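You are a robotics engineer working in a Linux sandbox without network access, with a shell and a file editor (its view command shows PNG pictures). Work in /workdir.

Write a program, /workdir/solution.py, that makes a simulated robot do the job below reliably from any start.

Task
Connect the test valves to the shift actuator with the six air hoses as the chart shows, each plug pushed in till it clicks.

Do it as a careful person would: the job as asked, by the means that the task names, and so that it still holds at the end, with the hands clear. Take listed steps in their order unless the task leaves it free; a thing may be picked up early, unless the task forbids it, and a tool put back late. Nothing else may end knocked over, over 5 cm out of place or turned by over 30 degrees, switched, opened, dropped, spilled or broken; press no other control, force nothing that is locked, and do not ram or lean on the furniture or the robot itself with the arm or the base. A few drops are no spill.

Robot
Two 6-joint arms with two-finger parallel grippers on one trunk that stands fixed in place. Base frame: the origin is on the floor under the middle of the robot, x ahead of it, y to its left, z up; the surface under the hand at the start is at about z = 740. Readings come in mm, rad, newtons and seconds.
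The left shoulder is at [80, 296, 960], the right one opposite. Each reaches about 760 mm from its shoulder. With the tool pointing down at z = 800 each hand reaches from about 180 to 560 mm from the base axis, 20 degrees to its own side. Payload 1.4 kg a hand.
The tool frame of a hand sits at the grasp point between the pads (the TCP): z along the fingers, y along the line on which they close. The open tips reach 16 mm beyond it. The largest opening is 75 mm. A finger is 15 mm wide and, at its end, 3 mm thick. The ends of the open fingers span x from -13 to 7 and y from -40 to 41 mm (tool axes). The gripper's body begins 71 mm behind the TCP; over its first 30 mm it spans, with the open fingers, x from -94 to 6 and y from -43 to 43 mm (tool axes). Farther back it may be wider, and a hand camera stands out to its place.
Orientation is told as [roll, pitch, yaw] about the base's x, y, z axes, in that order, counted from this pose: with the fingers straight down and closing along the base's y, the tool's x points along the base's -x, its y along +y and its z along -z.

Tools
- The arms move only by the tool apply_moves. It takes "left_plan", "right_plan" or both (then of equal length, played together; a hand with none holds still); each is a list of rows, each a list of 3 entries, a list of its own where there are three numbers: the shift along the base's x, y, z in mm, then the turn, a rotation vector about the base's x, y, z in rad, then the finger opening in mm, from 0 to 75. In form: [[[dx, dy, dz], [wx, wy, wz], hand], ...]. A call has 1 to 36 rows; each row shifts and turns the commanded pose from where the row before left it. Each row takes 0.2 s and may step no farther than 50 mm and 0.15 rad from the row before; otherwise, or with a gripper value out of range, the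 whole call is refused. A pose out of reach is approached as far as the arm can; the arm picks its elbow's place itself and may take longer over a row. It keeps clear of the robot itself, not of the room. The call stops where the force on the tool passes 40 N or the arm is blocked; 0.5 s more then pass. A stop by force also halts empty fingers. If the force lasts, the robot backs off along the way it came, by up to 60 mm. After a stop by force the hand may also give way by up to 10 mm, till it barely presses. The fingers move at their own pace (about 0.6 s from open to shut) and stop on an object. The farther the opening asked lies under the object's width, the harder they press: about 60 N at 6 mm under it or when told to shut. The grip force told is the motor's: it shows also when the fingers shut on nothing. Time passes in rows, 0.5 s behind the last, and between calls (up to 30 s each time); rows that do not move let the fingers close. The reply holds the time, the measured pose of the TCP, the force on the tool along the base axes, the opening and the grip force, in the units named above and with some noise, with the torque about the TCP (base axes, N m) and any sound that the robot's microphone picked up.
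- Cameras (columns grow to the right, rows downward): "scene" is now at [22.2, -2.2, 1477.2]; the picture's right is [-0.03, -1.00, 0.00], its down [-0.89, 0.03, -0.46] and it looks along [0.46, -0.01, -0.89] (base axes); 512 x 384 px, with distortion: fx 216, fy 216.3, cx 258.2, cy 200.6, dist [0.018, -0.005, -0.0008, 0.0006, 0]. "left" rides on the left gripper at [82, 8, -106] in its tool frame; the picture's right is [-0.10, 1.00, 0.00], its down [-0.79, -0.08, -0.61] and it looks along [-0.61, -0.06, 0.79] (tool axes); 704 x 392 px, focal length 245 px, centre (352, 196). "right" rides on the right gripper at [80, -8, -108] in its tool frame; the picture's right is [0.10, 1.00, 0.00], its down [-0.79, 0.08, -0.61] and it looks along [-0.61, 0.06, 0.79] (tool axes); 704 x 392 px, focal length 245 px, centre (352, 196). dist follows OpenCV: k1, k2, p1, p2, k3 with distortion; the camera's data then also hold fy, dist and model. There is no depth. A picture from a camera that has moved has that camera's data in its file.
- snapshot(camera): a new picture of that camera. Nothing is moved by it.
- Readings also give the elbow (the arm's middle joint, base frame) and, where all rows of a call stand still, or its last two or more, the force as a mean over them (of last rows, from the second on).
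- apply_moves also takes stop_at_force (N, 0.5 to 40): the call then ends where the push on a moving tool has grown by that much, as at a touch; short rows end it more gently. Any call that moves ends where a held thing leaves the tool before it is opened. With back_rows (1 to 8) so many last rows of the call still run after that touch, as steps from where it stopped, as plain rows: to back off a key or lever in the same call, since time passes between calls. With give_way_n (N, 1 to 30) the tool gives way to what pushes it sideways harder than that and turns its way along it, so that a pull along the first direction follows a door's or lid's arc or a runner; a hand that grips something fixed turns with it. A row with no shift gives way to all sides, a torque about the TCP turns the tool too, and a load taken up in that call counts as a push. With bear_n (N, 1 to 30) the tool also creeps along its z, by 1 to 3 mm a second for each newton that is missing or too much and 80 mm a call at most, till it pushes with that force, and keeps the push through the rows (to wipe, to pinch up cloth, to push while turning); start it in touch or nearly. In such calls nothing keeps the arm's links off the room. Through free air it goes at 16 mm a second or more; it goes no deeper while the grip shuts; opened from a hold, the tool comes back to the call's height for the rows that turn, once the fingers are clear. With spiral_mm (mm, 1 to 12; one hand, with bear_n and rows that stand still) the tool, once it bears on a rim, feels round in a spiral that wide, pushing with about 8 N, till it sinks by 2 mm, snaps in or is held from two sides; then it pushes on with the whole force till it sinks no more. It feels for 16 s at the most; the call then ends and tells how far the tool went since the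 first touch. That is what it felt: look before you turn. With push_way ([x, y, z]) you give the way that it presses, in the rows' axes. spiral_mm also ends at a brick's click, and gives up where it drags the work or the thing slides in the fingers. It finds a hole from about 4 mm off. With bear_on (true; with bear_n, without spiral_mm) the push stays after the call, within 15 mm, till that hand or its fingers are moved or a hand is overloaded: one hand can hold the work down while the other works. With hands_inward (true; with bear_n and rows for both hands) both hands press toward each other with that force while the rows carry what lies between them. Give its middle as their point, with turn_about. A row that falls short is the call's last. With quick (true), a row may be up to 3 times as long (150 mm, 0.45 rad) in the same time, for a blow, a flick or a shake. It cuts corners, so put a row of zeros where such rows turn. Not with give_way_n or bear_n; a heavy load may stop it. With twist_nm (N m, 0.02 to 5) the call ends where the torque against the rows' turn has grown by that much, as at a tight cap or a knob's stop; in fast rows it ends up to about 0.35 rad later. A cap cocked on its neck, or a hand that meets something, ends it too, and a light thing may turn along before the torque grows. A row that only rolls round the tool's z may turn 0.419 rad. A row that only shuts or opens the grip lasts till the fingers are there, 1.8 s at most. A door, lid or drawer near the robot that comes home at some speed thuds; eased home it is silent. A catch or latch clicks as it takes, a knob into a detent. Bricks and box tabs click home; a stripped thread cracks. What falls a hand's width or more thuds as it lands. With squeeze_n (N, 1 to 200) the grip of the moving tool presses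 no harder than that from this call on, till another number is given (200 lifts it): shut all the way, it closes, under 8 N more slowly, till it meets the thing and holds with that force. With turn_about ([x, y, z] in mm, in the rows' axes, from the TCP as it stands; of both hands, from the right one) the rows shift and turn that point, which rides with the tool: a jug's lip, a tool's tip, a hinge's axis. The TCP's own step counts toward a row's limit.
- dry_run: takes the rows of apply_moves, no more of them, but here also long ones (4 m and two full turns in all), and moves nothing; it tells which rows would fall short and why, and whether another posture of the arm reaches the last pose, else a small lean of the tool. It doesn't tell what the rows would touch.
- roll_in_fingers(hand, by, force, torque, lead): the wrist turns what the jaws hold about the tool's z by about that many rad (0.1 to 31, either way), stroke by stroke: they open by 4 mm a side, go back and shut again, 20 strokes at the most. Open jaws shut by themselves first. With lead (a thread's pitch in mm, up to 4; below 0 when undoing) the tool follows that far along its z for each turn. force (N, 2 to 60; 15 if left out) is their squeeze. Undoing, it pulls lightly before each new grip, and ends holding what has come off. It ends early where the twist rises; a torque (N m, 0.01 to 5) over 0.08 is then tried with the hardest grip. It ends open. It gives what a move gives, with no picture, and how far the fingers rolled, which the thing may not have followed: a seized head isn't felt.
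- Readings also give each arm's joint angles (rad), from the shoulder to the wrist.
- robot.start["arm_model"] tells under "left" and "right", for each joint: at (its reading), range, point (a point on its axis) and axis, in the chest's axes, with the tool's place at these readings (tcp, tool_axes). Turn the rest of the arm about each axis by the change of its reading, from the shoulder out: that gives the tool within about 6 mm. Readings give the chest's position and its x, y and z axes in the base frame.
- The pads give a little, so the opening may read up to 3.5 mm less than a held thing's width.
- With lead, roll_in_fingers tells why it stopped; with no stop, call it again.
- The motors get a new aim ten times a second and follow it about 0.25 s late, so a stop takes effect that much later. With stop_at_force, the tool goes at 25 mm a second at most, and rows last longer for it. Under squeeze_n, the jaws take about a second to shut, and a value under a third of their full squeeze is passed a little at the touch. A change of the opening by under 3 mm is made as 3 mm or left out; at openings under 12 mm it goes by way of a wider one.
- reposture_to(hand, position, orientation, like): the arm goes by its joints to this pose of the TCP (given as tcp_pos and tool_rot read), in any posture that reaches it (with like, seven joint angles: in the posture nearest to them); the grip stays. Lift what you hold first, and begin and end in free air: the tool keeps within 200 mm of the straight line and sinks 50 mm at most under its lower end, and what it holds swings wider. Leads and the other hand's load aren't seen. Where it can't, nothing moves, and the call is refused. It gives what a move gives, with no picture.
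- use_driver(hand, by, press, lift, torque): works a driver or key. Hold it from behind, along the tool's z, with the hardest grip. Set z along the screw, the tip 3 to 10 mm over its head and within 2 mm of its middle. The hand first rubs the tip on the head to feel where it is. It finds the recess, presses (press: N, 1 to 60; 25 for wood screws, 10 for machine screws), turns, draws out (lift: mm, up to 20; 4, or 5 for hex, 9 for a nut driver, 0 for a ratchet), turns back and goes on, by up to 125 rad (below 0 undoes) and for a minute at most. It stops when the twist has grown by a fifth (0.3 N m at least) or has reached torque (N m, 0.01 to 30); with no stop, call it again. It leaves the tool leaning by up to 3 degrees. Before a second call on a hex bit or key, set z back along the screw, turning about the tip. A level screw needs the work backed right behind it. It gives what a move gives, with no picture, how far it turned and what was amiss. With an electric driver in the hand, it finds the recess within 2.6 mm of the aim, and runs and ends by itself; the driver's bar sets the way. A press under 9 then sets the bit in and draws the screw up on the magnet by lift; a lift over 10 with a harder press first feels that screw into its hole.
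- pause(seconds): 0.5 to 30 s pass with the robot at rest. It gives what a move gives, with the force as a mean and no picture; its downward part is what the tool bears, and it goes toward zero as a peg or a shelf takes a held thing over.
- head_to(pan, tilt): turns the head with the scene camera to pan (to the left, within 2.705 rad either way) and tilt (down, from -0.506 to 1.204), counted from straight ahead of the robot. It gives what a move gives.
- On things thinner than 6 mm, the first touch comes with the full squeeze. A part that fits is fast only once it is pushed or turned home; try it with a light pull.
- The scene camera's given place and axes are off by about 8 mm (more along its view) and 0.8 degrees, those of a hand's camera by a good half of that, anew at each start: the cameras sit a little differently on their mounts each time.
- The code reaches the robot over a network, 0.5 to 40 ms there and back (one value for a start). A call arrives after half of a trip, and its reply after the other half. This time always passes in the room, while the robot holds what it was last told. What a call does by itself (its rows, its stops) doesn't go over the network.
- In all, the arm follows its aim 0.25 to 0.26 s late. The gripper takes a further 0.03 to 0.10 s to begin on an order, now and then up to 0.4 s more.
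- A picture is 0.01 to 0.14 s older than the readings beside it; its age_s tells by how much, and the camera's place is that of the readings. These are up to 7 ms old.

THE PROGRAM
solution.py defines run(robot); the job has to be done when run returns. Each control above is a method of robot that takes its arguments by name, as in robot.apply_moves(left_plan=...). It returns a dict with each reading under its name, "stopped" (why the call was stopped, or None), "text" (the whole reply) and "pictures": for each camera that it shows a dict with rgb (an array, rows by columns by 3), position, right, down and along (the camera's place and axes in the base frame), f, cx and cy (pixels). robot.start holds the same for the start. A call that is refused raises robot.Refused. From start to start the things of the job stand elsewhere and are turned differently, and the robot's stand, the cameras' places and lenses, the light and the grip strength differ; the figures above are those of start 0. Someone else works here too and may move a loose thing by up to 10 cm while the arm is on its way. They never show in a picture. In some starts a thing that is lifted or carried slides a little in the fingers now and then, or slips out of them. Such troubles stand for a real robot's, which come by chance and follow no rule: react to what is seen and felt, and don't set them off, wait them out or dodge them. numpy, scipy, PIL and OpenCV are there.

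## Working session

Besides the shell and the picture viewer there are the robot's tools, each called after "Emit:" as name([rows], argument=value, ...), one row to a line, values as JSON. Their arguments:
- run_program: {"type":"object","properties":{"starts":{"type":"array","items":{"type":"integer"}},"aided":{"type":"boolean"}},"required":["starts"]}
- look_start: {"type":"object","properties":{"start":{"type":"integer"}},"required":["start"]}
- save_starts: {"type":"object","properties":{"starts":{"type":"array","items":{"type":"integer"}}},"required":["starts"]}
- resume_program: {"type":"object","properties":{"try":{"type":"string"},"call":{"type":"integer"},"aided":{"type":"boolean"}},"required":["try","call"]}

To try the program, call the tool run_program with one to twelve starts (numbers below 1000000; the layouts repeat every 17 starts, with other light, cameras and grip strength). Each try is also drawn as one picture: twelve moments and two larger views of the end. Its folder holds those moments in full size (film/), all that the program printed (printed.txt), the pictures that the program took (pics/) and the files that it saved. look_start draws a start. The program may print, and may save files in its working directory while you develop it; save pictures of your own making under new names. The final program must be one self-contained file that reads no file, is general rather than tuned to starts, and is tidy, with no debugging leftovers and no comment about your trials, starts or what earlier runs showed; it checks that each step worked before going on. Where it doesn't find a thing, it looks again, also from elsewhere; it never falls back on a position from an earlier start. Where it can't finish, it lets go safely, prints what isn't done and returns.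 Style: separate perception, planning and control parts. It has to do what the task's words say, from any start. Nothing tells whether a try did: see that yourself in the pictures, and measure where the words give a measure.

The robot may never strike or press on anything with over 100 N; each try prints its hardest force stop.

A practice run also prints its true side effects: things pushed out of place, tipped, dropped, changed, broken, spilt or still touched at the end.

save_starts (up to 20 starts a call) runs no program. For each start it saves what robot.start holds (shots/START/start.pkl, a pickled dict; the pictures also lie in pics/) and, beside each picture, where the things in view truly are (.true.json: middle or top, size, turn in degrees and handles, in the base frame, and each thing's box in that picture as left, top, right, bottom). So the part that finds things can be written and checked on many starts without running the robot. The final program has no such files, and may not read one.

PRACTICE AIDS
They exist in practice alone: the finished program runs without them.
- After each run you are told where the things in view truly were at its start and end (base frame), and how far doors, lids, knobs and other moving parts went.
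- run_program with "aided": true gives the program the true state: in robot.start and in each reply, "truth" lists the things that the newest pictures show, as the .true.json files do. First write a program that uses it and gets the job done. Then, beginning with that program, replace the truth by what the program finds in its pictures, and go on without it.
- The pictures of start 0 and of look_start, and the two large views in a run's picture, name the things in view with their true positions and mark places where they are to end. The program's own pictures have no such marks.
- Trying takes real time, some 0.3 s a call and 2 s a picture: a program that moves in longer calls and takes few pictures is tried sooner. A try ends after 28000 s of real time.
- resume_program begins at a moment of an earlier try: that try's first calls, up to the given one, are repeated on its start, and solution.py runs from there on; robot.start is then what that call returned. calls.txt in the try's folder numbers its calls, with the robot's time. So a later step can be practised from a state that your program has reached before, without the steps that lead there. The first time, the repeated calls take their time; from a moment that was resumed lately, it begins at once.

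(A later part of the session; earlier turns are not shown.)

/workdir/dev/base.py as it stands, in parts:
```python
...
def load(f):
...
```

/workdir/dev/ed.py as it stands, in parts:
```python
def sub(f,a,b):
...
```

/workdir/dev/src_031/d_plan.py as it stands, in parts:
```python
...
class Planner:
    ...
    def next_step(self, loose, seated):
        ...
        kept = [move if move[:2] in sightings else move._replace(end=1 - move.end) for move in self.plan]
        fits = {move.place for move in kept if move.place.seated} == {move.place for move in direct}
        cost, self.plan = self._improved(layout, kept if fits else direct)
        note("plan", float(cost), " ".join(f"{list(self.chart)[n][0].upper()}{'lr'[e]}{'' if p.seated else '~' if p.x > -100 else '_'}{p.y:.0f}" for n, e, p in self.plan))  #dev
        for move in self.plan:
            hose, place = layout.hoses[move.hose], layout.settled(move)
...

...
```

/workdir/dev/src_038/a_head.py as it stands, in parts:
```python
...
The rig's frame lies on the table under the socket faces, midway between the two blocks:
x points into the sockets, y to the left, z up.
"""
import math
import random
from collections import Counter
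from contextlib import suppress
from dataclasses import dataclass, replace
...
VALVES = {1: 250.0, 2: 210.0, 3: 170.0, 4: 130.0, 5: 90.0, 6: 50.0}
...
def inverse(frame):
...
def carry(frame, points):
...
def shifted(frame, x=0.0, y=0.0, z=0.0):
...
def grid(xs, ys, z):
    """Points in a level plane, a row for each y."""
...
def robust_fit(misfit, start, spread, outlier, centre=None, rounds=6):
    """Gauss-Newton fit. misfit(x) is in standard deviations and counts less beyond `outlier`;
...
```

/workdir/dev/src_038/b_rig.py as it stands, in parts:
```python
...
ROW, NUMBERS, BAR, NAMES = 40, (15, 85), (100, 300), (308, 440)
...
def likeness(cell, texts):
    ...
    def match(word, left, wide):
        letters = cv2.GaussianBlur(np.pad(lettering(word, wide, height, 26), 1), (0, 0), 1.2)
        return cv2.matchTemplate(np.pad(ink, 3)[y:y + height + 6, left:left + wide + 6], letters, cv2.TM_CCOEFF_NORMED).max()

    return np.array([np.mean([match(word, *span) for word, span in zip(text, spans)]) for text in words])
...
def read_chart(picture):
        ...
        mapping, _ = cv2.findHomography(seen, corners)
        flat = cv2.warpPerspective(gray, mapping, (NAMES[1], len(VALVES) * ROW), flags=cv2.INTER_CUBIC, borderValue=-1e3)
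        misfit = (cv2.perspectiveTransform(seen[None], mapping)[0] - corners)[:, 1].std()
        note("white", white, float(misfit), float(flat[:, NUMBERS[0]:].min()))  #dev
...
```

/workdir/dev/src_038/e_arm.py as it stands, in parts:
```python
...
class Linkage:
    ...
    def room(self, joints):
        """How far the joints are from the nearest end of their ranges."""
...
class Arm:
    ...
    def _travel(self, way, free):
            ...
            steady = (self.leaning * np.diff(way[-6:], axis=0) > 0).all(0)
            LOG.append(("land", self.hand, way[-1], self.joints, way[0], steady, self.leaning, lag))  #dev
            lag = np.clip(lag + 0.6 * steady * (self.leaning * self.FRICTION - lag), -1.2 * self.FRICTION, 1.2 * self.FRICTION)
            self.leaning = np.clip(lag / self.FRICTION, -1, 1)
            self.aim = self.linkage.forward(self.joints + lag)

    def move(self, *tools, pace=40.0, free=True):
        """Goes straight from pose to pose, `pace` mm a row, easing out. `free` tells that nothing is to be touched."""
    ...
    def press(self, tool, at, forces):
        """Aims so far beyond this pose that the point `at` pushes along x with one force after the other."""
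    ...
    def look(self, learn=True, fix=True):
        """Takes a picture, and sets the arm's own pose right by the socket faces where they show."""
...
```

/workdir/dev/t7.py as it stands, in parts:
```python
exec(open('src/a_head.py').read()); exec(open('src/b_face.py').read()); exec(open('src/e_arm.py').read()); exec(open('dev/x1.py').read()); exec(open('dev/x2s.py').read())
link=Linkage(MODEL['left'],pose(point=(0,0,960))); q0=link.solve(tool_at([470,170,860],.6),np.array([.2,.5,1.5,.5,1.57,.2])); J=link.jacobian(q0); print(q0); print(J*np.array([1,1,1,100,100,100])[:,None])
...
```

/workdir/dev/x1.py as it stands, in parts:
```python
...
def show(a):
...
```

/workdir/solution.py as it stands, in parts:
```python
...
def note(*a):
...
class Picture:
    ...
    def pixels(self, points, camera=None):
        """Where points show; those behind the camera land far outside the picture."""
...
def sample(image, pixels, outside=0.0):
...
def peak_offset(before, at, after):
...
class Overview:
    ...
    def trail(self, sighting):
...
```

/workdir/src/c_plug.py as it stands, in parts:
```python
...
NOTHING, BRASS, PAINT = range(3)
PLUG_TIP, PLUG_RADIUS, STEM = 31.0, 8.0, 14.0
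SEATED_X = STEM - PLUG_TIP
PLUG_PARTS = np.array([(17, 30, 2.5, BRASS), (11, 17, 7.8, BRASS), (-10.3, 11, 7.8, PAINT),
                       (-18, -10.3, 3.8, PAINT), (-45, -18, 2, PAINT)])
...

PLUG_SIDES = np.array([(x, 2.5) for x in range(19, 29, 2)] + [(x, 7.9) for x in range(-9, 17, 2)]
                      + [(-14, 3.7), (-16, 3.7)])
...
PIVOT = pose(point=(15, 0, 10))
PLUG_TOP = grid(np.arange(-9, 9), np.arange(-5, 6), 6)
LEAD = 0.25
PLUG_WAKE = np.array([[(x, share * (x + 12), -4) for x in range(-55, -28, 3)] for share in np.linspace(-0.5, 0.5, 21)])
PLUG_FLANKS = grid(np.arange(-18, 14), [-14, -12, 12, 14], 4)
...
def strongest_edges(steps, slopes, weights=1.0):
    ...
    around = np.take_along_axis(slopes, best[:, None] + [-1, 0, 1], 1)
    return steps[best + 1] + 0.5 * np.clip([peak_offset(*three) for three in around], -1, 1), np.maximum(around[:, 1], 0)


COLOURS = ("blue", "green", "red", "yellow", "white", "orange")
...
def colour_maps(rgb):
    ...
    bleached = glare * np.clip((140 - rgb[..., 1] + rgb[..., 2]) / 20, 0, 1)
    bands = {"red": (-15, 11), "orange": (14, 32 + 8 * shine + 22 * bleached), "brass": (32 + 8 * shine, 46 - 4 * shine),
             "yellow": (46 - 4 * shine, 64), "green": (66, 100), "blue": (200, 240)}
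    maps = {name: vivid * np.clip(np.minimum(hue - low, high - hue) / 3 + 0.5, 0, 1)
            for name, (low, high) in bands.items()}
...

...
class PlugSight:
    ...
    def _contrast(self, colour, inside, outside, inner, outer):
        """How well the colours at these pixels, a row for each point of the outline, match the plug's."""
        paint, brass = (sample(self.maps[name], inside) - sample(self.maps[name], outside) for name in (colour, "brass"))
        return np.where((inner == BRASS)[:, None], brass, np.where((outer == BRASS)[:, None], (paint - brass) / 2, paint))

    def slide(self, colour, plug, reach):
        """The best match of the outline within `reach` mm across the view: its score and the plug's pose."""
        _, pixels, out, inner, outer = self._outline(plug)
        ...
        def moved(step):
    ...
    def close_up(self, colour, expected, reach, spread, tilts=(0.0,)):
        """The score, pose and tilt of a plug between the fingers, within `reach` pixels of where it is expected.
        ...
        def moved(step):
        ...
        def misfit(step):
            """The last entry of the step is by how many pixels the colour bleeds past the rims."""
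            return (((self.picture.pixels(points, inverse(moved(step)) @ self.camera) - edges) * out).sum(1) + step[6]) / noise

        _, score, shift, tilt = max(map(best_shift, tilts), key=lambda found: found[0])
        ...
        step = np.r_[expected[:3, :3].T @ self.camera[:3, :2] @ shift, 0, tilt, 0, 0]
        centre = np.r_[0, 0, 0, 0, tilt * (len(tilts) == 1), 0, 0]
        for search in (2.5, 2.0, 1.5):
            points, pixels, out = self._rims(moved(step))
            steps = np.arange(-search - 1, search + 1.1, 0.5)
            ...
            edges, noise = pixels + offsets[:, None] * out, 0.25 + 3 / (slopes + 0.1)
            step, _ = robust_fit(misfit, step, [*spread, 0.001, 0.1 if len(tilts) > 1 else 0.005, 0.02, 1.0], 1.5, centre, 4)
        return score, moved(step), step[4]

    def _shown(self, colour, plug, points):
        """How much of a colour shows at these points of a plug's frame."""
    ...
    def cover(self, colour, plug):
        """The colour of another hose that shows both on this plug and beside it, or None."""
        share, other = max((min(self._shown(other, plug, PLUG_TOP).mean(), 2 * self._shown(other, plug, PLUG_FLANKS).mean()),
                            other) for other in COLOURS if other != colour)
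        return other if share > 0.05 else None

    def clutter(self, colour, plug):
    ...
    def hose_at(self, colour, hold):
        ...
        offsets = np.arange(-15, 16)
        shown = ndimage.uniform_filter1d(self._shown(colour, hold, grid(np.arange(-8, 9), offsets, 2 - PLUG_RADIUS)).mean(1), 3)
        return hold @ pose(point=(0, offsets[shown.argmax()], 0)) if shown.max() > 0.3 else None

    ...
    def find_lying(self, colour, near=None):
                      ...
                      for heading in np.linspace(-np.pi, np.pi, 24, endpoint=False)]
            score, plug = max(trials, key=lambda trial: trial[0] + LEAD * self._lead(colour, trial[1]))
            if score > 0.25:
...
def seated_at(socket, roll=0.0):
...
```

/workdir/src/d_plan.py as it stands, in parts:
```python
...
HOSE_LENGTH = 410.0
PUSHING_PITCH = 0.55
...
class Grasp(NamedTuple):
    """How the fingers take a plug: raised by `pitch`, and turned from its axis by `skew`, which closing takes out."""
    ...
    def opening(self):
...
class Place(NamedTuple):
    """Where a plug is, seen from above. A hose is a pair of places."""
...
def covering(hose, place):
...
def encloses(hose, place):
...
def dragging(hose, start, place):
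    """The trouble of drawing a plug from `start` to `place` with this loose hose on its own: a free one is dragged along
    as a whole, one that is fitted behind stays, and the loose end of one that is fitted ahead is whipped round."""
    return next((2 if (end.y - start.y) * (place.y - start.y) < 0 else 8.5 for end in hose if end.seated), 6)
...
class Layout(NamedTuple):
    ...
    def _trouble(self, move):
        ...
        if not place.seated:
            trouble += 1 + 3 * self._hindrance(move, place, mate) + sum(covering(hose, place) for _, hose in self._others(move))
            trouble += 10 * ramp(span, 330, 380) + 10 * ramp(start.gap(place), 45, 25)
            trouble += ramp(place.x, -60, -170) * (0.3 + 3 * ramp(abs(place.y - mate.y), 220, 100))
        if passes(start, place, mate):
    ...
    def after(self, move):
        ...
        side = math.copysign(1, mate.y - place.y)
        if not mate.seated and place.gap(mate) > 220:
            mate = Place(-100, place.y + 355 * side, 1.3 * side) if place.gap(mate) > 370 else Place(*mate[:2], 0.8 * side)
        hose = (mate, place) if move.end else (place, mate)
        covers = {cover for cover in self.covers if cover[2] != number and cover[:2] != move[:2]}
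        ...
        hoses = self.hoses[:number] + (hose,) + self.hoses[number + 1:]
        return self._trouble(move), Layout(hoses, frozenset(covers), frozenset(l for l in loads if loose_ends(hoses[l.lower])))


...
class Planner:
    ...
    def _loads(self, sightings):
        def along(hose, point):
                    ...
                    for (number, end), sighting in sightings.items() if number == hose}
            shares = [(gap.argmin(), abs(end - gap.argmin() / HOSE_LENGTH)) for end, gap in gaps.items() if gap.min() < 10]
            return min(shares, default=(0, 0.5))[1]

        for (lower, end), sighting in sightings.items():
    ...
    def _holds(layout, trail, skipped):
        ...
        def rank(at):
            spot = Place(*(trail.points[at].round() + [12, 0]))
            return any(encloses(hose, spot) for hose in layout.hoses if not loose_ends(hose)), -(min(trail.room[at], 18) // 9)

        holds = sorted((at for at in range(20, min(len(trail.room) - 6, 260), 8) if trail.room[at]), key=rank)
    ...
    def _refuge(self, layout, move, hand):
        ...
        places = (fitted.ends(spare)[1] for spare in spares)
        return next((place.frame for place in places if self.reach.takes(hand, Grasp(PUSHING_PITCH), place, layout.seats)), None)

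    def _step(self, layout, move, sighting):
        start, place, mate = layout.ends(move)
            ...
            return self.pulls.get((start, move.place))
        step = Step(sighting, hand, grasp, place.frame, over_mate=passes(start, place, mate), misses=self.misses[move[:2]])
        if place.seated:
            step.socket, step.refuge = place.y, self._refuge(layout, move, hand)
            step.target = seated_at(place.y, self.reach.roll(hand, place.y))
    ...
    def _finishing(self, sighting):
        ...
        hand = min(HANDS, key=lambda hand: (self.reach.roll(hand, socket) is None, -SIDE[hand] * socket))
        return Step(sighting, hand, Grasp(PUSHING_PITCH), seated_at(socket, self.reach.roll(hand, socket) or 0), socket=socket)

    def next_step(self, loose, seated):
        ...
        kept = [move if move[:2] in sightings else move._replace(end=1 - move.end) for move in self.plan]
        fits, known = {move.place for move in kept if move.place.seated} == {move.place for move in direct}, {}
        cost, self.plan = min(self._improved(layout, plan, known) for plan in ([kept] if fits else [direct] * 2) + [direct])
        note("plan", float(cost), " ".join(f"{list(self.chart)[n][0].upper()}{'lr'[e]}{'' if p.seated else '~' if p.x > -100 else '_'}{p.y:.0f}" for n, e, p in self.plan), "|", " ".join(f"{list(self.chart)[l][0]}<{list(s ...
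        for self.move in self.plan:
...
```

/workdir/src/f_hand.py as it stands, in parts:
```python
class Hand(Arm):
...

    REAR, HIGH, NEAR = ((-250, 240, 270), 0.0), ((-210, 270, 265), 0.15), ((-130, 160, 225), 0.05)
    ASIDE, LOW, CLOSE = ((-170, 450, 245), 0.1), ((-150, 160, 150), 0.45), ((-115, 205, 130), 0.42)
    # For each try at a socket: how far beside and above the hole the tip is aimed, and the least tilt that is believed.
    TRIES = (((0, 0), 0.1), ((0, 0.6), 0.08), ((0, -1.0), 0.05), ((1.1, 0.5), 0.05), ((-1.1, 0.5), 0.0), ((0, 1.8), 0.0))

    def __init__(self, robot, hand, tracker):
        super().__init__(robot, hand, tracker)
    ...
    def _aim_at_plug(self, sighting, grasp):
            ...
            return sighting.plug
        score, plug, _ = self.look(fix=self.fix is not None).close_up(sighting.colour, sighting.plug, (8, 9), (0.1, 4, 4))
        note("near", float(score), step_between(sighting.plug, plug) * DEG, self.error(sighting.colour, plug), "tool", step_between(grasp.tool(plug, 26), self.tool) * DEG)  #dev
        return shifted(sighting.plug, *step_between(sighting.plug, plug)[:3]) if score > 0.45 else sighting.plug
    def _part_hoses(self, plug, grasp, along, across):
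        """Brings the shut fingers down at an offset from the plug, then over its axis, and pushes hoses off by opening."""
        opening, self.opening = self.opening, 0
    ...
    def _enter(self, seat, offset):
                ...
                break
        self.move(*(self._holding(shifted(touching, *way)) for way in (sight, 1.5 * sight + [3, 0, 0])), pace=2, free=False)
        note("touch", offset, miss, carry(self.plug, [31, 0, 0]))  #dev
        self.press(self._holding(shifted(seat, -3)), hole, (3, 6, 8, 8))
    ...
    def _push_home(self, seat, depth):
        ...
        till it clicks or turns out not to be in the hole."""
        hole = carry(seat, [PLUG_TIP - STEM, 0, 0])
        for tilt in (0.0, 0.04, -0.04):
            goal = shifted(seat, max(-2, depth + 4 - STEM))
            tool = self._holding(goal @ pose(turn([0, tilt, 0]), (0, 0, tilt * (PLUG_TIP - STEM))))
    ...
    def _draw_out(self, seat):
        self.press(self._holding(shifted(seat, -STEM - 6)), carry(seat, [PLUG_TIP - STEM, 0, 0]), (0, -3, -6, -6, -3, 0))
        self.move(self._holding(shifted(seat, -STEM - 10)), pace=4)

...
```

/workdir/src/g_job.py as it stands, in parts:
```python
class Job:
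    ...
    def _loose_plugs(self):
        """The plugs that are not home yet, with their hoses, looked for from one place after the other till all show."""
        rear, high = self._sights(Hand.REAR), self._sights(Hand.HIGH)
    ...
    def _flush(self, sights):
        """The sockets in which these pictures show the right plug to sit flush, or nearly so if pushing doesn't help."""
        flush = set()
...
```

```bash
cd /workdir; cp -r src dev/src_pre_tidy; python - <<'E'
exec(open('dev/ed.py').read())
sub('b_rig.py',"""        return cv2.matchTemplate(np.pad(ink, 3)[y:y + height + 6, left:left + wide + 6], letters, cv2.TM_CCOEFF_NORMED).max()
""","""        window = np.pad(ink, 3)[y:y + height + 6, left:left + wide + 6]
        return cv2.matchTemplate(window, letters, cv2.TM_CCOEFF_NORMED).max()
""")
sub('b_rig.py',"""(NAMES[1], len(VALVES) * ROW), flags=cv2.INTER_CUBIC, borderValue=-1e3)""","""(NAMES[1], len(VALVES) * ROW),
                                   flags=cv2.INTER_CUBIC, borderValue=-1e3)""")
sub('c_plug.py',"""    return steps[best + 1] + 0.5 * np.clip([peak_offset(*three) for three in around], -1, 1), np.maximum(around[:, 1], 0)
""","""    offsets = 0.5 * np.clip([peak_offset(*three) for three in around], -1, 1)
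    return steps[best + 1] + offsets, np.maximum(around[:, 1], 0)
""")
sub('c_plug.py',"""    bands = {"red": (-15, 11), "orange": (14, 32 + 8 * shine + 22 * bleached), "brass": (32 + 8 * shine, 46 - 4 * shine),
             "yellow": (46 - 4 * shine, 64), "green": (66, 100), "blue": (200, 240)}
""","""    bands = {"red": (-15, 11), "orange": (14, 32 + 8 * shine + 22 * bleached), "yellow": (46 - 4 * shine, 64),
             "green": (66, 100), "blue": (200, 240), "brass": (32 + 8 * shine, 46 - 4 * shine)}
""")
sub('c_plug.py',"""        paint, brass = (sample(self.maps[name], inside) - sample(self.maps[name], outside) for name in (colour, "brass"))
        return np.where((inner == BRASS)[:, None], brass, np.where((outer == BRASS)[:, None], (paint - brass) / 2, paint))
""","""        paint, brass = (sample(self.maps[name], inside) - sample(self.maps[name], outside)
                        for name in (colour, "brass"))
        painted = np.where((outer == BRASS)[:, None], (paint - brass) / 2, paint)
        return np.where((inner == BRASS)[:, None], brass, painted)
""")
sub('c_plug.py',"""            return (((self.picture.pixels(points, inverse(moved(step)) @ self.camera) - edges) * out).sum(1) + step[6]) / noise
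""","""            rims = self.picture.pixels(points, inverse(moved(step)) @ self.camera)
            return (((rims - edges) * out).sum(1) + step[6]) / noise
""")
sub('c_plug.py',"""            step, _ = robust_fit(misfit, step, [*spread, 0.001, 0.1 if len(tilts) > 1 else 0.005, 0.02, 1.0], 1.5, centre, 4)
""","""            step, _ = robust_fit(misfit, step, bounds, 1.5, centre, 4)
""")
sub('c_plug.py',"""        centre = np.r_[0, 0, 0, 0, tilt * (len(tilts) == 1), 0, 0]
""","""        centre = np.r_[0, 0, 0, 0, tilt * (len(tilts) == 1), 0, 0]
        bounds = [*spread, 0.001, 0.1 if len(tilts) > 1 else 0.005, 0.02, 1.0]
""")
sub('c_plug.py',"""        share, other = max((min(self._shown(other, plug, PLUG_TOP).mean(), 2 * self._shown(other, plug, PLUG_FLANKS).mean()),
                            other) for other in COLOURS if other != colour)
        return other if share > 0.05 else None
""","""        def share(other):
            return min(self._shown(other, plug, PLUG_TOP).mean(), 2 * self._shown(other, plug, PLUG_FLANKS).mean())

        likeliest = max((other for other in COLOURS if other != colour), key=share)
        return likeliest if share(likeliest) > 0.05 else None
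""")
sub('c_plug.py',"""        shown = ndimage.uniform_filter1d(self._shown(colour, hold, grid(np.arange(-8, 9), offsets, 2 - PLUG_RADIUS)).mean(1), 3)
""","""        strips = grid(np.arange(-8, 9), offsets, 2 - PLUG_RADIUS)
        shown = ndimage.uniform_filter1d(self._shown(colour, hold, strips).mean(1), 3)
""")
sub('c_plug.py',"""LEAD = 0.25
""","")
sub('c_plug.py',"trial[0] + LEAD * self._lead","trial[0] + 0.25 * self._lead")
sub('c_plug.py',"""PLUG_TOP = grid(""","""# Points on a plug, in the fan of ways by which its hose can leave it, beside it, and all round it.
PLUG_TOP = grid(""")
sub('c_plug.py',"""PLUG_PARTS = np.array(""","""# The cylinders that make up a plug and the start of its hose: from x, to x, radius, stuff.
PLUG_PARTS = np.array(""")
sub('c_plug.py',"""PLUG_SIDES = np.array(""","""# Where edges can show, as x and radius; for the view from close behind also as the angle round from the near side.
PLUG_SIDES = np.array(""")
sub('d_plan.py','''    """The trouble of drawing a plug from `start` to `place` with this loose hose on its own: a free one is dragged along
    as a whole, one that is fitted behind stays, and the loose end of one that is fitted ahead is whipped round."""''',
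'''    """The trouble of taking a plug from `start` to `place` while this loose hose lies on its own. A free one is
    dragged along, one that is fitted behind stays, and the loose end of one that is fitted ahead is whipped round."""''')
sub('d_plan.py',"""            trouble += 1 + 3 * self._hindrance(move, place, mate) + sum(covering(hose, place) for _, hose in self._others(move))
""","""            trouble += 1 + 3 * self._hindrance(move, place, mate)
            trouble += sum(covering(hose, place) for _, hose in self._others(move))
""")
sub('d_plan.py',"""        if not mate.seated and place.gap(mate) > 220:
            mate = Place(-100, place.y + 355 * side, 1.3 * side) if place.gap(mate) > 370 else Place(*mate[:2], 0.8 * side)
""","""        if not mate.seated and place.gap(mate) > 370:
            mate = Place(-100, place.y + 355 * side, 1.3 * side)
        elif not mate.seated and place.gap(mate) > 220:
            mate = Place(mate.x, mate.y, 0.8 * side)
""")
sub('d_plan.py',"""        return self._trouble(move), Layout(hoses, frozenset(covers), frozenset(l for l in loads if loose_ends(hoses[l.lower])))
""","""        loads = frozenset(load for load in loads if loose_ends(hoses[load.lower]))
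        return self._trouble(move), Layout(hoses, frozenset(covers), loads)
""")
sub('d_plan.py',"""            shares = [(gap.argmin(), abs(end - gap.argmin() / HOSE_LENGTH)) for end, gap in gaps.items() if gap.min() < 10]
""","""            shares = [(gap.argmin(), abs(end - gap.argmin() / HOSE_LENGTH))
                      for end, gap in gaps.items() if gap.min() < 10]
""")
sub('d_plan.py',"""            return any(encloses(hose, spot) for hose in layout.hoses if not loose_ends(hose)), -(min(trail.room[at], 18) // 9)
""","""            enclosed = any(encloses(hose, spot) for hose in layout.hoses if not loose_ends(hose))
            return enclosed, -(min(trail.room[at], 18) // 9)
""")
sub('d_plan.py',"""        return next((place.frame for place in places if self.reach.takes(hand, Grasp(PUSHING_PITCH), place, layout.seats)), None)
""","""        return next((place.frame for place in places
                     if self.reach.takes(hand, Grasp(PUSHING_PITCH), place, layout.seats)), None)
""")
sub('d_plan.py',"""        step = Step(sighting, hand, grasp, place.frame, over_mate=passes(start, place, mate), misses=self.misses[move[:2]])
""","""        step = Step(sighting, hand, grasp, place.frame,
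                    over_mate=passes(start, place, mate), misses=self.misses[move[:2]])
""")
sub('d_plan.py',"""        return Step(sighting, hand, Grasp(PUSHING_PITCH), seated_at(socket, self.reach.roll(hand, socket) or 0), socket=socket)
""","""        seat = seated_at(socket, self.reach.roll(hand, socket) or 0)
        return Step(sighting, hand, Grasp(PUSHING_PITCH), seat, socket=socket)
""")
sub('d_plan.py',"""        fits, known = {move.place for move in kept if move.place.seated} == {move.place for move in direct}, {}
        cost, self.plan = min(self._improved(layout, plan, known) for plan in ([kept] if fits else [direct] * 2) + [direct])
""","""        fits = {move.place for move in kept if move.place.seated} == {move.place for move in direct}
        drafts, known = [kept, direct] if fits else [direct] * 3, {}
        _, self.plan = min(self._improved(layout, plan, known) for plan in drafts)
""")
sub('d_plan.py','note("plan", float(cost),','note("plan", float(_),')
sub('e_arm.py',"""            lag = np.clip(lag + 0.6 * steady * (self.leaning * self.FRICTION - lag), -1.2 * self.FRICTION, 1.2 * self.FRICTION)
""","""            lag += 0.6 * steady * (self.leaning * self.FRICTION - lag)
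            lag = np.clip(lag, -1.2 * self.FRICTION, 1.2 * self.FRICTION)
""")
sub('e_arm.py',"""self.leaning, lag))  #dev""","""self.leaning, lag.copy()))  #dev""")
sub('f_hand.py',"""    TRIES = (((0, 0), 0.1), ((0, 0.6), 0.08), ((0, -1.0), 0.05), ((1.1, 0.5), 0.05), ((-1.1, 0.5), 0.0), ((0, 1.8), 0.0))
""","""    TRIES = (((0, 0), 0.1), ((0, 0.6), 0.08), ((0, -1.0), 0.05),
             ((1.1, 0.5), 0.05), ((-1.1, 0.5), 0.0), ((0, 1.8), 0.0))
""")
sub('f_hand.py',"""    REAR, HIGH, NEAR = (""","""    # Lookouts of the left hand, as point and pitch.
    REAR, HIGH, NEAR = (""")
sub('f_hand.py',"""        score, plug, _ = self.look(fix=self.fix is not None).close_up(sighting.colour, sighting.plug, (8, 9), (0.1, 4, 4))
""","""        sight = self.look(fix=self.fix is not None)
        score, plug, _ = sight.close_up(sighting.colour, sighting.plug, (8, 9), (0.1, 4, 4))
""")
sub('f_hand.py','''"""Brings the shut fingers down at an offset from the plug, then over its axis, and pushes hoses off by opening."""''','''"""Brings the shut fingers down off the plug's middle, then over its axis, and parts the hoses by opening."""''')
sub('f_hand.py',"""        self.move(*(self._holding(shifted(touching, *way)) for way in (sight, 1.5 * sight + [3, 0, 0])), pace=2, free=False)
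""","""        way_in = [self._holding(shifted(touching, *way)) for way in (sight, 1.5 * sight + [3, 0, 0])]
        self.move(*way_in, pace=2, free=False)
""")
sub('f_hand.py',"""        self.press(self._holding(shifted(seat, -STEM - 6)), carry(seat, [PLUG_TIP - STEM, 0, 0]), (0, -3, -6, -6, -3, 0))
""","""        hole = carry(seat, [PLUG_TIP - STEM, 0, 0])
        self.press(self._holding(shifted(seat, -STEM - 6)), hole, (0, -3, -6, -6, -3, 0))
""")
sub('g_job.py','''"""The plugs that are not home yet, with their hoses, looked for from one place after the other till all show."""''','''"""The plugs that are not home yet, with their hoses, sought from one place after the other till all show."""''')
sub('g_job.py','''"""The sockets in which these pictures show the right plug to sit flush, or nearly so if pushing doesn't help."""''','''"""The sockets in which these pictures show the right plug flush, or nearly so where pushing didn't help."""''')
sub('a_head.py','''x points into the sockets, y to the left, z up.
''','''x points into the sockets, y to the left, z up.

Perception finds the rig, the hands' true poses, the chart, the plugs and the courses of the hoses.
Planning picks the next plug, hand and grasp so that no hose gets buried or knotted.
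Control takes that plug, leads it to its socket by sight and pushes till it clicks.
''')
E
python dev/build.py final; awk 'length>120{n++} END{print n+0}' solution.py; python dev/build.py dev; python dev/t64.py 037_start389:0,1,2 036_start343:0 2>&1 | grep plan | cut -c1-120
```

```text
2003 lines
0
2058 lines
    plan 35.58 Wl90 Bl250 Wr-249 Br-51 Gr-131 Gl210 Rr170 Yl130 Yr-211 Ol-169 Rl-89 Or50 | b<w0.2/0.3 b<w0.8/0.8 g<b0.2/
    plan 34.35 Bl250 Wr-249 Br-51 Gr-131 Gl210 Rr170 Yl130 Yr-211 Ol-169 Rl-89 Or50 | b<w0.2/0.4 b<w0.5/0.5 b<w0.8/0.8 g
    plan 26.65 Wr-249 Br-51 Gr-131 Gl210 Rr170 Yr-211 Yl130 Rl-89 Ol-169 Or50 | b<w0.2/0.4 b<w0.8/0.8 g<b0.2/0.7 g<w0.3/
    plan 10.23 Bl250 Br~230 Gr-131 Wr-249 Wl90 Br-51 Gl210 Yr-211 Yl130 Rr170 Rl-89 Ol-169 Or50 | w<b0.7/0.3
```

Emit:
run_program(starts=[491,508,376,379,382,377,388,525], aided=true)

```text
start 491: the program ran to its end; ended at 1368 s after 794 calls; force stops 0; side effects: none; picture: runs/039_start491/film.png
truly, at the start (base frame, mm): blue air hose middle [306.0, 64.0, 745.0]; blue hose plug middle [416.0, 146.0, 748.0], turned -70.0 degrees; blue hose plug middle [436.0, 63.0, 748.0], turned -71.0 degrees; green air hose middle [280.0, -21.0, 745.0]; green hose plug middle [413.0, -24.0, 748.0], turned -105.0 degrees; green hose plug middle [388.0, -100.0, 748.0], turned -112.0 degrees; red air hose middle [462.0, 454.0, 743.0]; red hose plug middle [588.0, 410.0, 748.0], turned -127.0 degrees; red hose plug middle [541.0, 345.0, 748.0], turned -127.0 degrees; yellow air hose middle [335.0, -89.0, 743.0]; yellow hose plug middle [469.0, -81.0, 748.0], turned -104.0 degrees; yellow hose plug middle [449.0, -158.0, 748.0], turned -104.0 degrees; white air hose middle [320.0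, 65.0, 745.0]; white hose plug middle [453.0, 103.0, 748.0], turned -90.0 degrees; white hose plug middle [441.0, 19.0, 748.0], turned -94.0 degrees; orange air hose middle [343.0, -298.0, 743.0]
truly, at the end (base frame, mm): blue air hose middle [430.0, 81.0, 762.0]; blue hose plug middle [508.0, 250.0, 780.0], turned -90.0 degrees; blue hose plug middle [508.0, -51.0, 780.0], turned -90.0 degrees; green air hose middle [435.0, 37.0, 762.0]; green hose plug middle [508.0, -131.0, 780.0], turned 90.0 degrees; green hose plug middle [508.0, 210.0, 780.0], turned -90.0 degrees; red air hose middle [426.0, 50.0, 763.0]; red hose plug middle [508.0, -89.0, 780.0], turned -92.0 degrees; red hose plug middle [508.0, 170.0, 780.0], turned -89.0 degrees; yellow air hose middle [424.0, -35.0, 768.0]; yellow hose plug middle [508.0, 130.0, 780.0], turned -89.0 degrees; yellow hose plug middle [508.0, -211.0, 780.0], turned -90.0 degrees; white air hose middle [445.0, -67.0, 764.0]; white hose plug middle [508.0, 90.0, 780.0], turned -90.0 degrees; white hose plug middle [507.0, -249.0, 780.0], turned -91.0 degrees; orange air hose middle [407.0, -51.0, 770.0]
All six hoses are connected.

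start 508: the program ran to its end; ended at 813 s after 461 calls; force stops 0; side effects: none; picture: runs/039_start508/film.png
truly, at the start (base frame, mm): blue air hose middle [306.0, 64.0, 745.0]; blue hose plug middle [416.0, 146.0, 748.0], turned -70.0 degrees; blue hose plug middle [436.0, 62.0, 748.0], turned -71.0 degrees; green air hose middle [280.0, -21.0, 745.0]; green hose plug middle [413.0, -24.0, 748.0], turned -105.0 degrees; green hose plug middle [388.0, -100.0, 748.0], turned -112.0 degrees; red air hose middle [462.0, 453.0, 743.0]; red hose plug middle [589.0, 409.0, 748.0], turned -127.0 degrees; red hose plug middle [541.0, 345.0, 748.0], turned -127.0 degrees; yellow air hose middle [335.0, -89.0, 743.0]; yellow hose plug middle [469.0, -81.0, 748.0], turned -104.0 degrees; yellow hose plug middle [449.0, -158.0, 748.0], turned -104.0 degrees; white air hose middle [320.0, 65.0, 745.0]; white hose plug middle [453.0, 103.0, 748.0], turned -90.0 degrees; white hose plug middle [441.0, 19.0, 748.0], turned -94.0 degrees; orange air hose middle [343.0, -298.0, 743.0]
truly, at the end (base frame, mm): blue air hose middle [437.0, 83.0, 758.0]; blue hose plug middle [508.0, 250.0, 780.0], turned -90.0 degrees; blue hose plug middle [508.0, -51.0, 780.0], turned -90.0 degrees; green air hose middle [439.0, 38.0, 763.0]; green hose plug middle [508.0, -131.0, 780.0], turned -90.0 degrees; green hose plug middle [508.0, 210.0, 780.0], turned -90.0 degrees; red air hose middle [411.0, 43.0, 771.0]; red hose plug middle [508.0, -89.0, 780.0], turned -91.0 degrees; red hose plug middle [508.0, 170.0, 780.0], turned -90.0 degrees; yellow air hose middle [423.0, -40.0, 758.0]; yellow hose plug middle [508.0, 130.0, 780.0], turned -90.0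 degrees; yellow hose plug middle [508.0, -211.0, 780.0], turned -91.0 degrees; white air hose middle [446.0, -75.0, 768.0]; white hose plug middle [508.0, 90.0, 780.0], turned -90.0 degrees; white hose plug middle [508.0, -249.0, 780.0], turned -90.0 degrees; orange air hose middle [407.0, -62.0, 774.0]
All six hoses are connected.

start 376: the program ran to its end; ended at 1698 s after 945 calls; force stops 2, the hardest at 40 N; side effects: none; picture: runs/039_start376/film.png
truly, at the start (base frame, mm): blue air hose middle [300.0, 136.0, 744.0]; blue hose plug middle [421.0, 216.0, 748.0], turned -70.0 degrees; blue hose plug middle [420.0, 137.0, 748.0], turned -70.0 degrees; green air hose middle [287.0, -44.0, 744.0]; green hose plug middle [420.0, -29.0, 748.0], turned -98.0 degrees; green hose plug middle [406.0, -103.0, 748.0], turned -101.0 degrees; red air hose middle [341.0, 315.0, 743.0]; red hose plug middle [469.0, 355.0, 748.0], turned -90.0 degrees; red hose plug middle [468.0, 275.0, 748.0], turned -90.0 degrees; yellow air hose middle [348.0, -102.0, 743.0]; yellow hose plug middle [477.0, -67.0, 748.0], turned -93.0 degrees; yellow hose plug middle [474.0, -147.0, 748.0], turned -93.0 degrees; white air hose middle [307.0, 48.0, 744.0]; white hose plug middle [429.0, 92.0, 748.0], turned -86.0 degrees; white hose plug middle [440.0, 16.0, 748.0], turned -90.0 degrees; orange air hose middle [275.0, -233.0, 743.0]
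truly, at the end (base frame, mm): blue air hose middle [413.0, 96.0, 752.0]; blue hose plug middle [508.0, 250.0, 780.0], turned -90.0 degrees; blue hose plug middle [508.0, -51.0, 780.0], turned -90.0 degrees; green air hose middle [429.0, 41.0, 769.0]; green hose plug middle [508.0, -131.0, 780.0], turned -92.0 degrees; green hose plug middle [508.0, 210.0, 780.0], turned -90.0 degrees; red air hose middle [427.0, 42.0, 763.0]; red hose plug middle [508.0, -89.0, 780.0], turned -91.0 degrees; red hose plug middle [508.0, 170.0, 780.0], turned -89.0 degrees; yellow air hose middle [425.0, -45.0, 758.0]; yellow hose plug middle [508.0, 130.0, 780.0], turned -90.0 degrees; yellow hose plug middle [508.0, -211.0, 780.0], turned -90.0 degrees; white air hose middle [427.0, -67.0, 759.0]; white hose plug middle [506.0, 90.0, 780.0], turned -89.0 degrees; white hose plug middle [508.0, -249.0, 780.0], turned -90.0 degrees; orange air hose middle [406.0, -63.0, 773.0]
All six hoses are connected.

start 379: the program ran to its end; ended at 1103 s after 652 calls; force stops 0; side effects: none; picture: runs/039_start379/film.png
truly, at the start (base frame, mm): blue air hose middle [285.0, 169.0, 744.0]; blue hose plug middle [411.0, 215.0, 748.0], turned -87.0 degrees; blue hose plug middle [414.0, 137.0, 748.0], turned -91.0 degrees; green air hose middle [321.0, -82.0, 743.0]; green hose plug middle [446.0, -33.0, 748.0], turned -86.0 degrees; green hose plug middle [451.0, -113.0, 748.0], turned -86.0 degrees; red air hose middle [361.0, 373.0, 743.0]; red hose plug middle [494.0, 358.0, 748.0], turned -114.0 degrees; red hose plug middle [461.0, 285.0, 748.0], turned -114.0 degrees; yellow air hose middle [301.0, -200.0, 743.0]; yellow hose plug middle [427.0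, -155.0, 748.0], turned -87.0 degrees; yellow hose plug middle [430.0, -235.0, 748.0], turned -87.0 degrees; white air hose middle [287.0, 75.0, 744.0]; white hose plug middle [420.0, 87.0, 748.0], turned -99.0 degrees; white hose plug middle [404.0, 9.0, 748.0], turned -101.0 degrees; orange air hose middle [308.0, -355.0, 743.0]
truly, at the end (base frame, mm): blue air hose middle [447.0, 73.0, 760.0]; blue hose plug middle [508.0, 250.0, 780.0], turned -90.0 degrees; blue hose plug middle [508.0, -51.0, 780.0], turned 90.0 degrees; green air hose middle [425.0, 36.0, 757.0]; green hose plug middle [508.0, 209.0, 780.0], turned -89.0 degrees; green hose plug middle [508.0, -131.0, 780.0], turned -91.0 degrees; red air hose middle [410.0, 42.0, 770.0]; red hose plug middle [508.0, -89.0, 780.0], turned -90.0 degrees; red hose plug middle [508.0, 170.0, 780.0], turned -90.0 degrees; yellow air hose middle [448.0, -59.0, 759.0]; yellow hose plug middle [508.0, 130.0, 780.0], turned -91.0 degrees; yellow hose plug middle [507.0, -211.0, 780.0], turned -91.0 degrees; white air hose middle [424.0, -79.0, 755.0]; white hose plug middle [508.0, 90.0, 780.0], turned -89.0 degrees; white hose plug middle [508.0, -249.0, 780.0], turned -91.0 degrees; orange air hose middle [414.0, -64.0, 765.0]
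All six hoses are connected.

start 382: the program ran to its end; ended at 1006 s after 534 calls; force stops 1, the hardest at 40 N; side effects: none; picture: runs/039_start382/film.png
truly, at the start (base frame, mm): blue air hose middle [345.0, 252.0, 743.0]; blue hose plug middle [465.0, 311.0, 748.0], turned -80.0 degrees; blue hose plug middle [477.0, 232.0, 748.0], turned -81.0 degrees; green air hose middle [252.0, 17.0, 743.0]; green hose plug middle [383.0, 39.0, 748.0], turned -98.0 degrees; green hose plug middle [372.0, -40.0, 748.0], turned -98.0 degrees; red air hose middle [419.0, 354.0, 743.0]; red hose plug middle [538.0, 414.0, 748.0], turned -81.0 degrees; red hose plug middle [551.0, 335.0, 748.0], turned -81.0 degrees; yellow air hose middle [355.0, -137.0, 744.0]; yellow hose plug middle [475.0, -69.0, 748.0], turned -106.0 degrees; yellow hose plug middle [453.0, -146.0, 748.0], turned -106.0 degrees; white air hose middle [293.0, 127.0, 743.0]; white hose plug middle [412.0, 187.0, 748.0], turned -81.0 degrees; white hose plug middle [424.0, 108.0, 748.0], turned -81.0 degrees; orange air hose middle [270.0, -274.0, 743.0]
truly, at the end (base frame, mm): blue air hose middle [440.0, 101.0, 775.0]; blue hose plug middle [508.0, -51.0, 780.0], turned -89.0 degrees; blue hose plug middle [507.0, 250.0, 780.0], turned -89.0 degrees; green air hose middle [425.0, 38.0, 755.0]; green hose plug middle [508.0, 210.0, 780.0], turned -89.0 degrees; green hose plug middle [508.0, -131.0, 780.0], turned -90.0 degrees; red air hose middle [400.0, 32.0, 758.0]; red hose plug middle [508.0, 170.0, 780.0], turned -90.0 degrees; red hose plug middle [508.0, -89.0, 780.0], turned -90.0 degrees; yellow air hose middle [428.0, -48.0, 758.0]; yellow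 hose plug middle [508.0, 130.0, 780.0], turned -89.0 degrees; yellow hose plug middle [508.0, -211.0, 780.0], turned -91.0 degrees; white air hose middle [425.0, -78.0, 765.0]; white hose plug middle [508.0, -249.0, 780.0], turned -91.0 degrees; white hose plug middle [508.0, 90.0, 780.0], turned -89.0 degrees; orange air hose middle [391.0, -61.0, 762.0]
All six hoses are connected.

start 377: the program ran to its end; ended at 812 s after 438 calls; force stops 0; side effects: none; picture: runs/039_start377/film.png
truly, at the start (base frame, mm): blue air hose middle [293.0, 80.0, 744.0]; blue hose plug middle [410.0, 144.0, 748.0], turned -84.0 degrees; blue hose plug middle [425.0, 64.0, 748.0], turned -81.0 degrees; green air hose middle [281.0, -95.0, 743.0]; green hose plug middle [380.0, -5.0, 748.0], turned -65.0 degrees; green hose plug middle [414.0, -78.0, 748.0], turned -65.0 degrees; red air hose middle [352.0, 379.0, 743.0]; red hose plug middle [485.0, 391.0, 748.0], turned -102.0 degrees; red hose plug middle [468.0, 312.0, 748.0], turned -102.0 degrees; yellow air hose middle [250.0, -207.0, 743.0]; yellow hose plug middle [367.0, -142.0, 748.0], turned -78.0 degrees; yellow hose plug middle [383.0, -220.0, 748.0], turned -78.0 degrees; white air hose middle [303.0, 155.0, 743.0]; white hose plug middle [435.0, 180.0, 748.0], turned -98.0 degrees; white hose plug middle [423.0, 102.0, 748.0], turned -89.0 degrees; orange air hose middle [346.0, -361.0, 743.0]
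truly, at the end (base frame, mm): blue air hose middle [412.0, 102.0, 754.0]; blue hose plug middle [508.0, 250.0, 780.0], turned -90.0 degrees; blue hose plug middle [508.0, -51.0, 780.0], turned -91.0 degrees; green air hose middle [425.0, 39.0, 757.0]; green hose plug middle [508.0, 210.0, 780.0], turned -90.0 degrees; green hose plug middle [508.0, -131.0, 780.0], turned -90.0 degrees; red air hose middle [408.0, 43.0, 771.0]; red hose plug middle [508.0, -89.0, 780.0], turned -90.0 degrees; red hose plug middle [508.0, 170.0, 780.0], turned -90.0 degrees; yellow air hose middle [422.0, -40.0, 761.0]; yellow hose plug middle [508.0, 130.0, 780.0], turned -88.0 degrees; yellow hose plug middle [508.0, -211.0, 780.0], turned -90.0 degrees; white air hose middle [423.0, -79.0, 758.0]; white hose plug middle [508.0, 90.0, 780.0], turned -90.0 degrees; white hose plug middle [508.0, -249.0, 780.0], turned -90.0 degrees; orange air hose middle [413.0, -64.0, 765.0]
All six hoses are connected.

start 388: the program ran to its end; ended at 935 s after 509 calls; force stops 0; side effects: none; picture: runs/039_start388/film.png
truly, at the start (base frame, mm): blue air hose middle [281.0, 196.0, 743.0]; blue hose plug middle [408.0, 238.0, 748.0], turned -89.0 degrees; blue hose plug middle [409.0, 158.0, 748.0], turned -89.0 degrees; green air hose middle [249.0, 21.0, 744.0]; green hose plug middle [370.0, 69.0, 748.0], turned -87.0 degrees; green hose plug middle [381.0, -10.0, 748.0], turned -86.0 degrees; red air hose middle [363.0, 377.0, 743.0]; red hose plug middle [495.0, 395.0, 748.0], turned -99.0 degrees; red hose plug middle [482.0, 316.0, 748.0], turned -99.0 degrees; yellow air hose middle [321.0, -51.0, 743.0]; yellow hose plug middle [454.0, -54.0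, 748.0], turned -109.0 degrees; yellow hose plug middle [429.0, -130.0, 748.0], turned -109.0 degrees; white air hose middle [334.0, 54.0, 743.0]; white hose plug middle [456.0, 108.0, 748.0], turned -84.0 degrees; white hose plug middle [465.0, 28.0, 748.0], turned -84.0 degrees; orange air hose middle [380.0, -399.0, 743.0]
truly, at the end (base frame, mm): blue air hose middle [416.0, 99.0, 768.0]; blue hose plug middle [508.0, -51.0, 780.0], turned -90.0 degrees; blue hose plug middle [508.0, 250.0, 780.0], turned -90.0 degrees; green air hose middle [422.0, 39.0, 764.0]; green hose plug middle [508.0, 210.0, 780.0], turned -90.0 degrees; green hose plug middle [508.0, -131.0, 780.0], turned -90.0 degrees; red air hose middle [403.0, 50.0, 769.0]; red hose plug middle [508.0, -89.0, 780.0], turned -90.0 degrees; red hose plug middle [508.0, 170.0, 780.0], turned -90.0 degrees; yellow air hose middle [427.0, -47.0, 759.0]; yellow hose plug middle [508.0, 130.0, 780.0], turned -90.0 degrees; yellow hose plug middle [508.0, -211.0, 780.0], turned -90.0 degrees; white air hose middle [423.0, -74.0, 758.0]; white hose plug middle [508.0, 90.0, 780.0], turned -90.0 degrees; white hose plug middle [507.0, -249.0, 780.0], turned -91.0 degrees; orange air hose middle [422.0, -47.0, 762.0]
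All six hoses are connected.

start 525: the program ran to its end; ended at 1282 s after 776 calls; force stops 0; side effects: none; picture: runs/039_start525/film.png
truly, at the start (base frame, mm): blue air hose middle [306.0, 64.0, 745.0]; blue hose plug middle [416.0, 146.0, 748.0], turned -70.0 degrees; blue hose plug middle [436.0, 62.0, 748.0], turned -71.0 degrees; green air hose middle [280.0, -21.0, 745.0]; green hose plug middle [413.0, -24.0, 748.0], turned -105.0 degrees; green hose plug middle [388.0, -100.0, 748.0], turned -112.0 degrees; red air hose middle [462.0, 453.0, 743.0]; red hose plug middle [589.0, 409.0, 748.0], turned -127.0 degrees; yellow air hose middle [335.0, -89.0, 743.0]; yellow hose plug middle [469.0, -81.0, 748.0], turned -104.0 degrees; yellow hose plug middle [449.0, -158.0, 748.0], turned -104.0 degrees; white air hose middle [320.0, 65.0, 745.0]; white hose plug middle [453.0, 103.0, 748.0], turned -90.0 degrees; white hose plug middle [441.0, 19.0, 748.0], turned -94.0 degrees; orange air hose middle [343.0, -298.0, 743.0]; orange hose plug middle [451.0, -219.0, 748.0], turned -71.0 degrees
truly, at the end (base frame, mm): blue air hose middle [430.0, 81.0, 763.0]; blue hose plug middle [508.0, 250.0, 780.0], turned -90.0 degrees; blue hose plug middle [508.0, -51.0, 780.0], turned -89.0 degrees; green air hose middle [436.0, 36.0, 768.0]; green hose plug middle [508.0, -131.0, 780.0], turned -90.0 degrees; green hose plug middle [508.0, 210.0, 780.0], turned -89.0 degrees; red air hose middle [428.0, 44.0, 763.0]; red hose plug middle [508.0, -89.0, 780.0], turned -91.0 degrees; red hose plug middle [508.0, 170.0, 780.0], turned -89.0 degrees; yellow air hose middle [430.0, -35.0, 770.0]; yellow hose plug middle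 [508.0, 130.0, 780.0], turned -90.0 degrees; yellow hose plug middle [508.0, -211.0, 780.0], turned -90.0 degrees; white air hose middle [451.0, -68.0, 768.0]; white hose plug middle [508.0, 90.0, 780.0], turned -90.0 degrees; white hose plug middle [508.0, -249.0, 780.0], turned -91.0 degrees; orange air hose middle [392.0, -59.0, 760.0]
All six hoses are connected.
```

```bash
cd /workdir; python dev/sum.py 039 | cut -c1-520; python dev/t71.py 039_start376 039_start491 039_start525 039_start379 039_start382| cut -c1-200; grep " home " runs/039_start376/notes.txt | grep -E "white 90" | cut -c1-120
```

```text
039_start376 rG~-110 lB250 lW90 rW-249(1,2) lB~-29!gone lB~170!way lB~-26!gone lG210!the hose is caught and wo rY-211s(2,2) rG~60!the hose is caught and wo lB~-33!gone lG210 lY130(6,10)!noin lY130!force rY~-170!lost lR170 lY~-64 lY130(1,2) rO-169 lB~1 lR-89 rB-51(6,18)!noin lG-131s lB-51 rO50 rW-249(0,3)
039_start377 lB250 lB~270 rG-131 lW~30 lW90 rW-249 lG210(2,1) lB-51 lR170 rY-211(2,1) rY130 rO-169 rO50 lR-89
039_start379 rG-131 lG210(2,1) rY-211 rW~-120s lY130 rW-249(6,4)!noin rW-249!lost rW~-10!way lB250 rW~-136 rW-249 lW90(1,2) lB~-17!the fingers did not close rO-169(2,1) rB-51!width lB~-28 rB-51 lR170 rO50 lR-89
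039_start382 lB250 rG~-10 rY-211(2,1) lW~170 lY130 rG-131 lW90 rW-249 lG210(2,1) lB-51 lR170!width rO-169 lR170s!way lR~-17 lR170(2,2) rO50s rR-89
039_start388 lB~270 lB250(2,1) lW90 lG210(1,2) lG~170 rY-211 rY~0 rW-249 lY130!lost rO-169 rO50 lY130(1,2) lG~-10 rG-131 lB-51 lR170 lR-89
039_start491 lW90 lB250(2,1) rW-249 lG210(2,1) rY-211s(4,5) rB-51!width lR170 lR-89 rO~-360 rO~-350 rB-51s rO~-410 rY~17 rO-169 rO50 rG~-130s lY130!width lY130s rG-131(6,3)!noin rG-131s(2,1) rY-211(0,2)
039_start508 lW90 lB250(2,1) rW-249 lG210(2,1) rB-51 rY-211(2,1) lR170 rY130 lR-89 rO-169 rO50 rG-131s!width rG-131s
039_start525 lW90 lB250(2,1) rW-249!way rW-249 rB-51 lG210!way lR170 lR-89 rO~-370 rO~-180 rO~-290 rY-211(6,3)!noin lG210!way lG210(2,1) rG-131s(6,12)!noin rY~-130 rY-211 lY130(2,1) rG-131(2,1) rO-169 rO50
039_start376 []
   90 214:502 225:508 458:507 969:506
   -249 267:502 269:504 281:508 458:507 653:506 1667:508
   130 892:503 917:502 948:503 952:502 1157:503 1169:508
   -51 1345:501 1393:503 1415:504 1576:503 1590:508
039_start491 []
   -249 247:502 259:508 1133:507
   -211 375:503 377:505 429:508 1340:507 1342:508
039_start525 []
   -131 893:505 929:504 946:505 1166:503 1178:508
039_start379 []
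   -211 222:502 233:508 481:507
039_start382 []
   250 119:508 782:507
   170 861:503 864:502 879:501 881:502 893:508
1638.8 home white 90.00 [1.  0.8 1.3 0.6]
1641.6 home white 90.00 [1.  0.8 1.3 0.6 1.2]
1644.5 home white 90.00 [1.  0.8 1.3 0.6 1.2 0.6]
1687.9 home white 90.00 [2.  0.9 1.4 0.8]
```

```bash
cd /workdir; python dev/steps.py 039_start376 0 18
```

```text
(no output)
```

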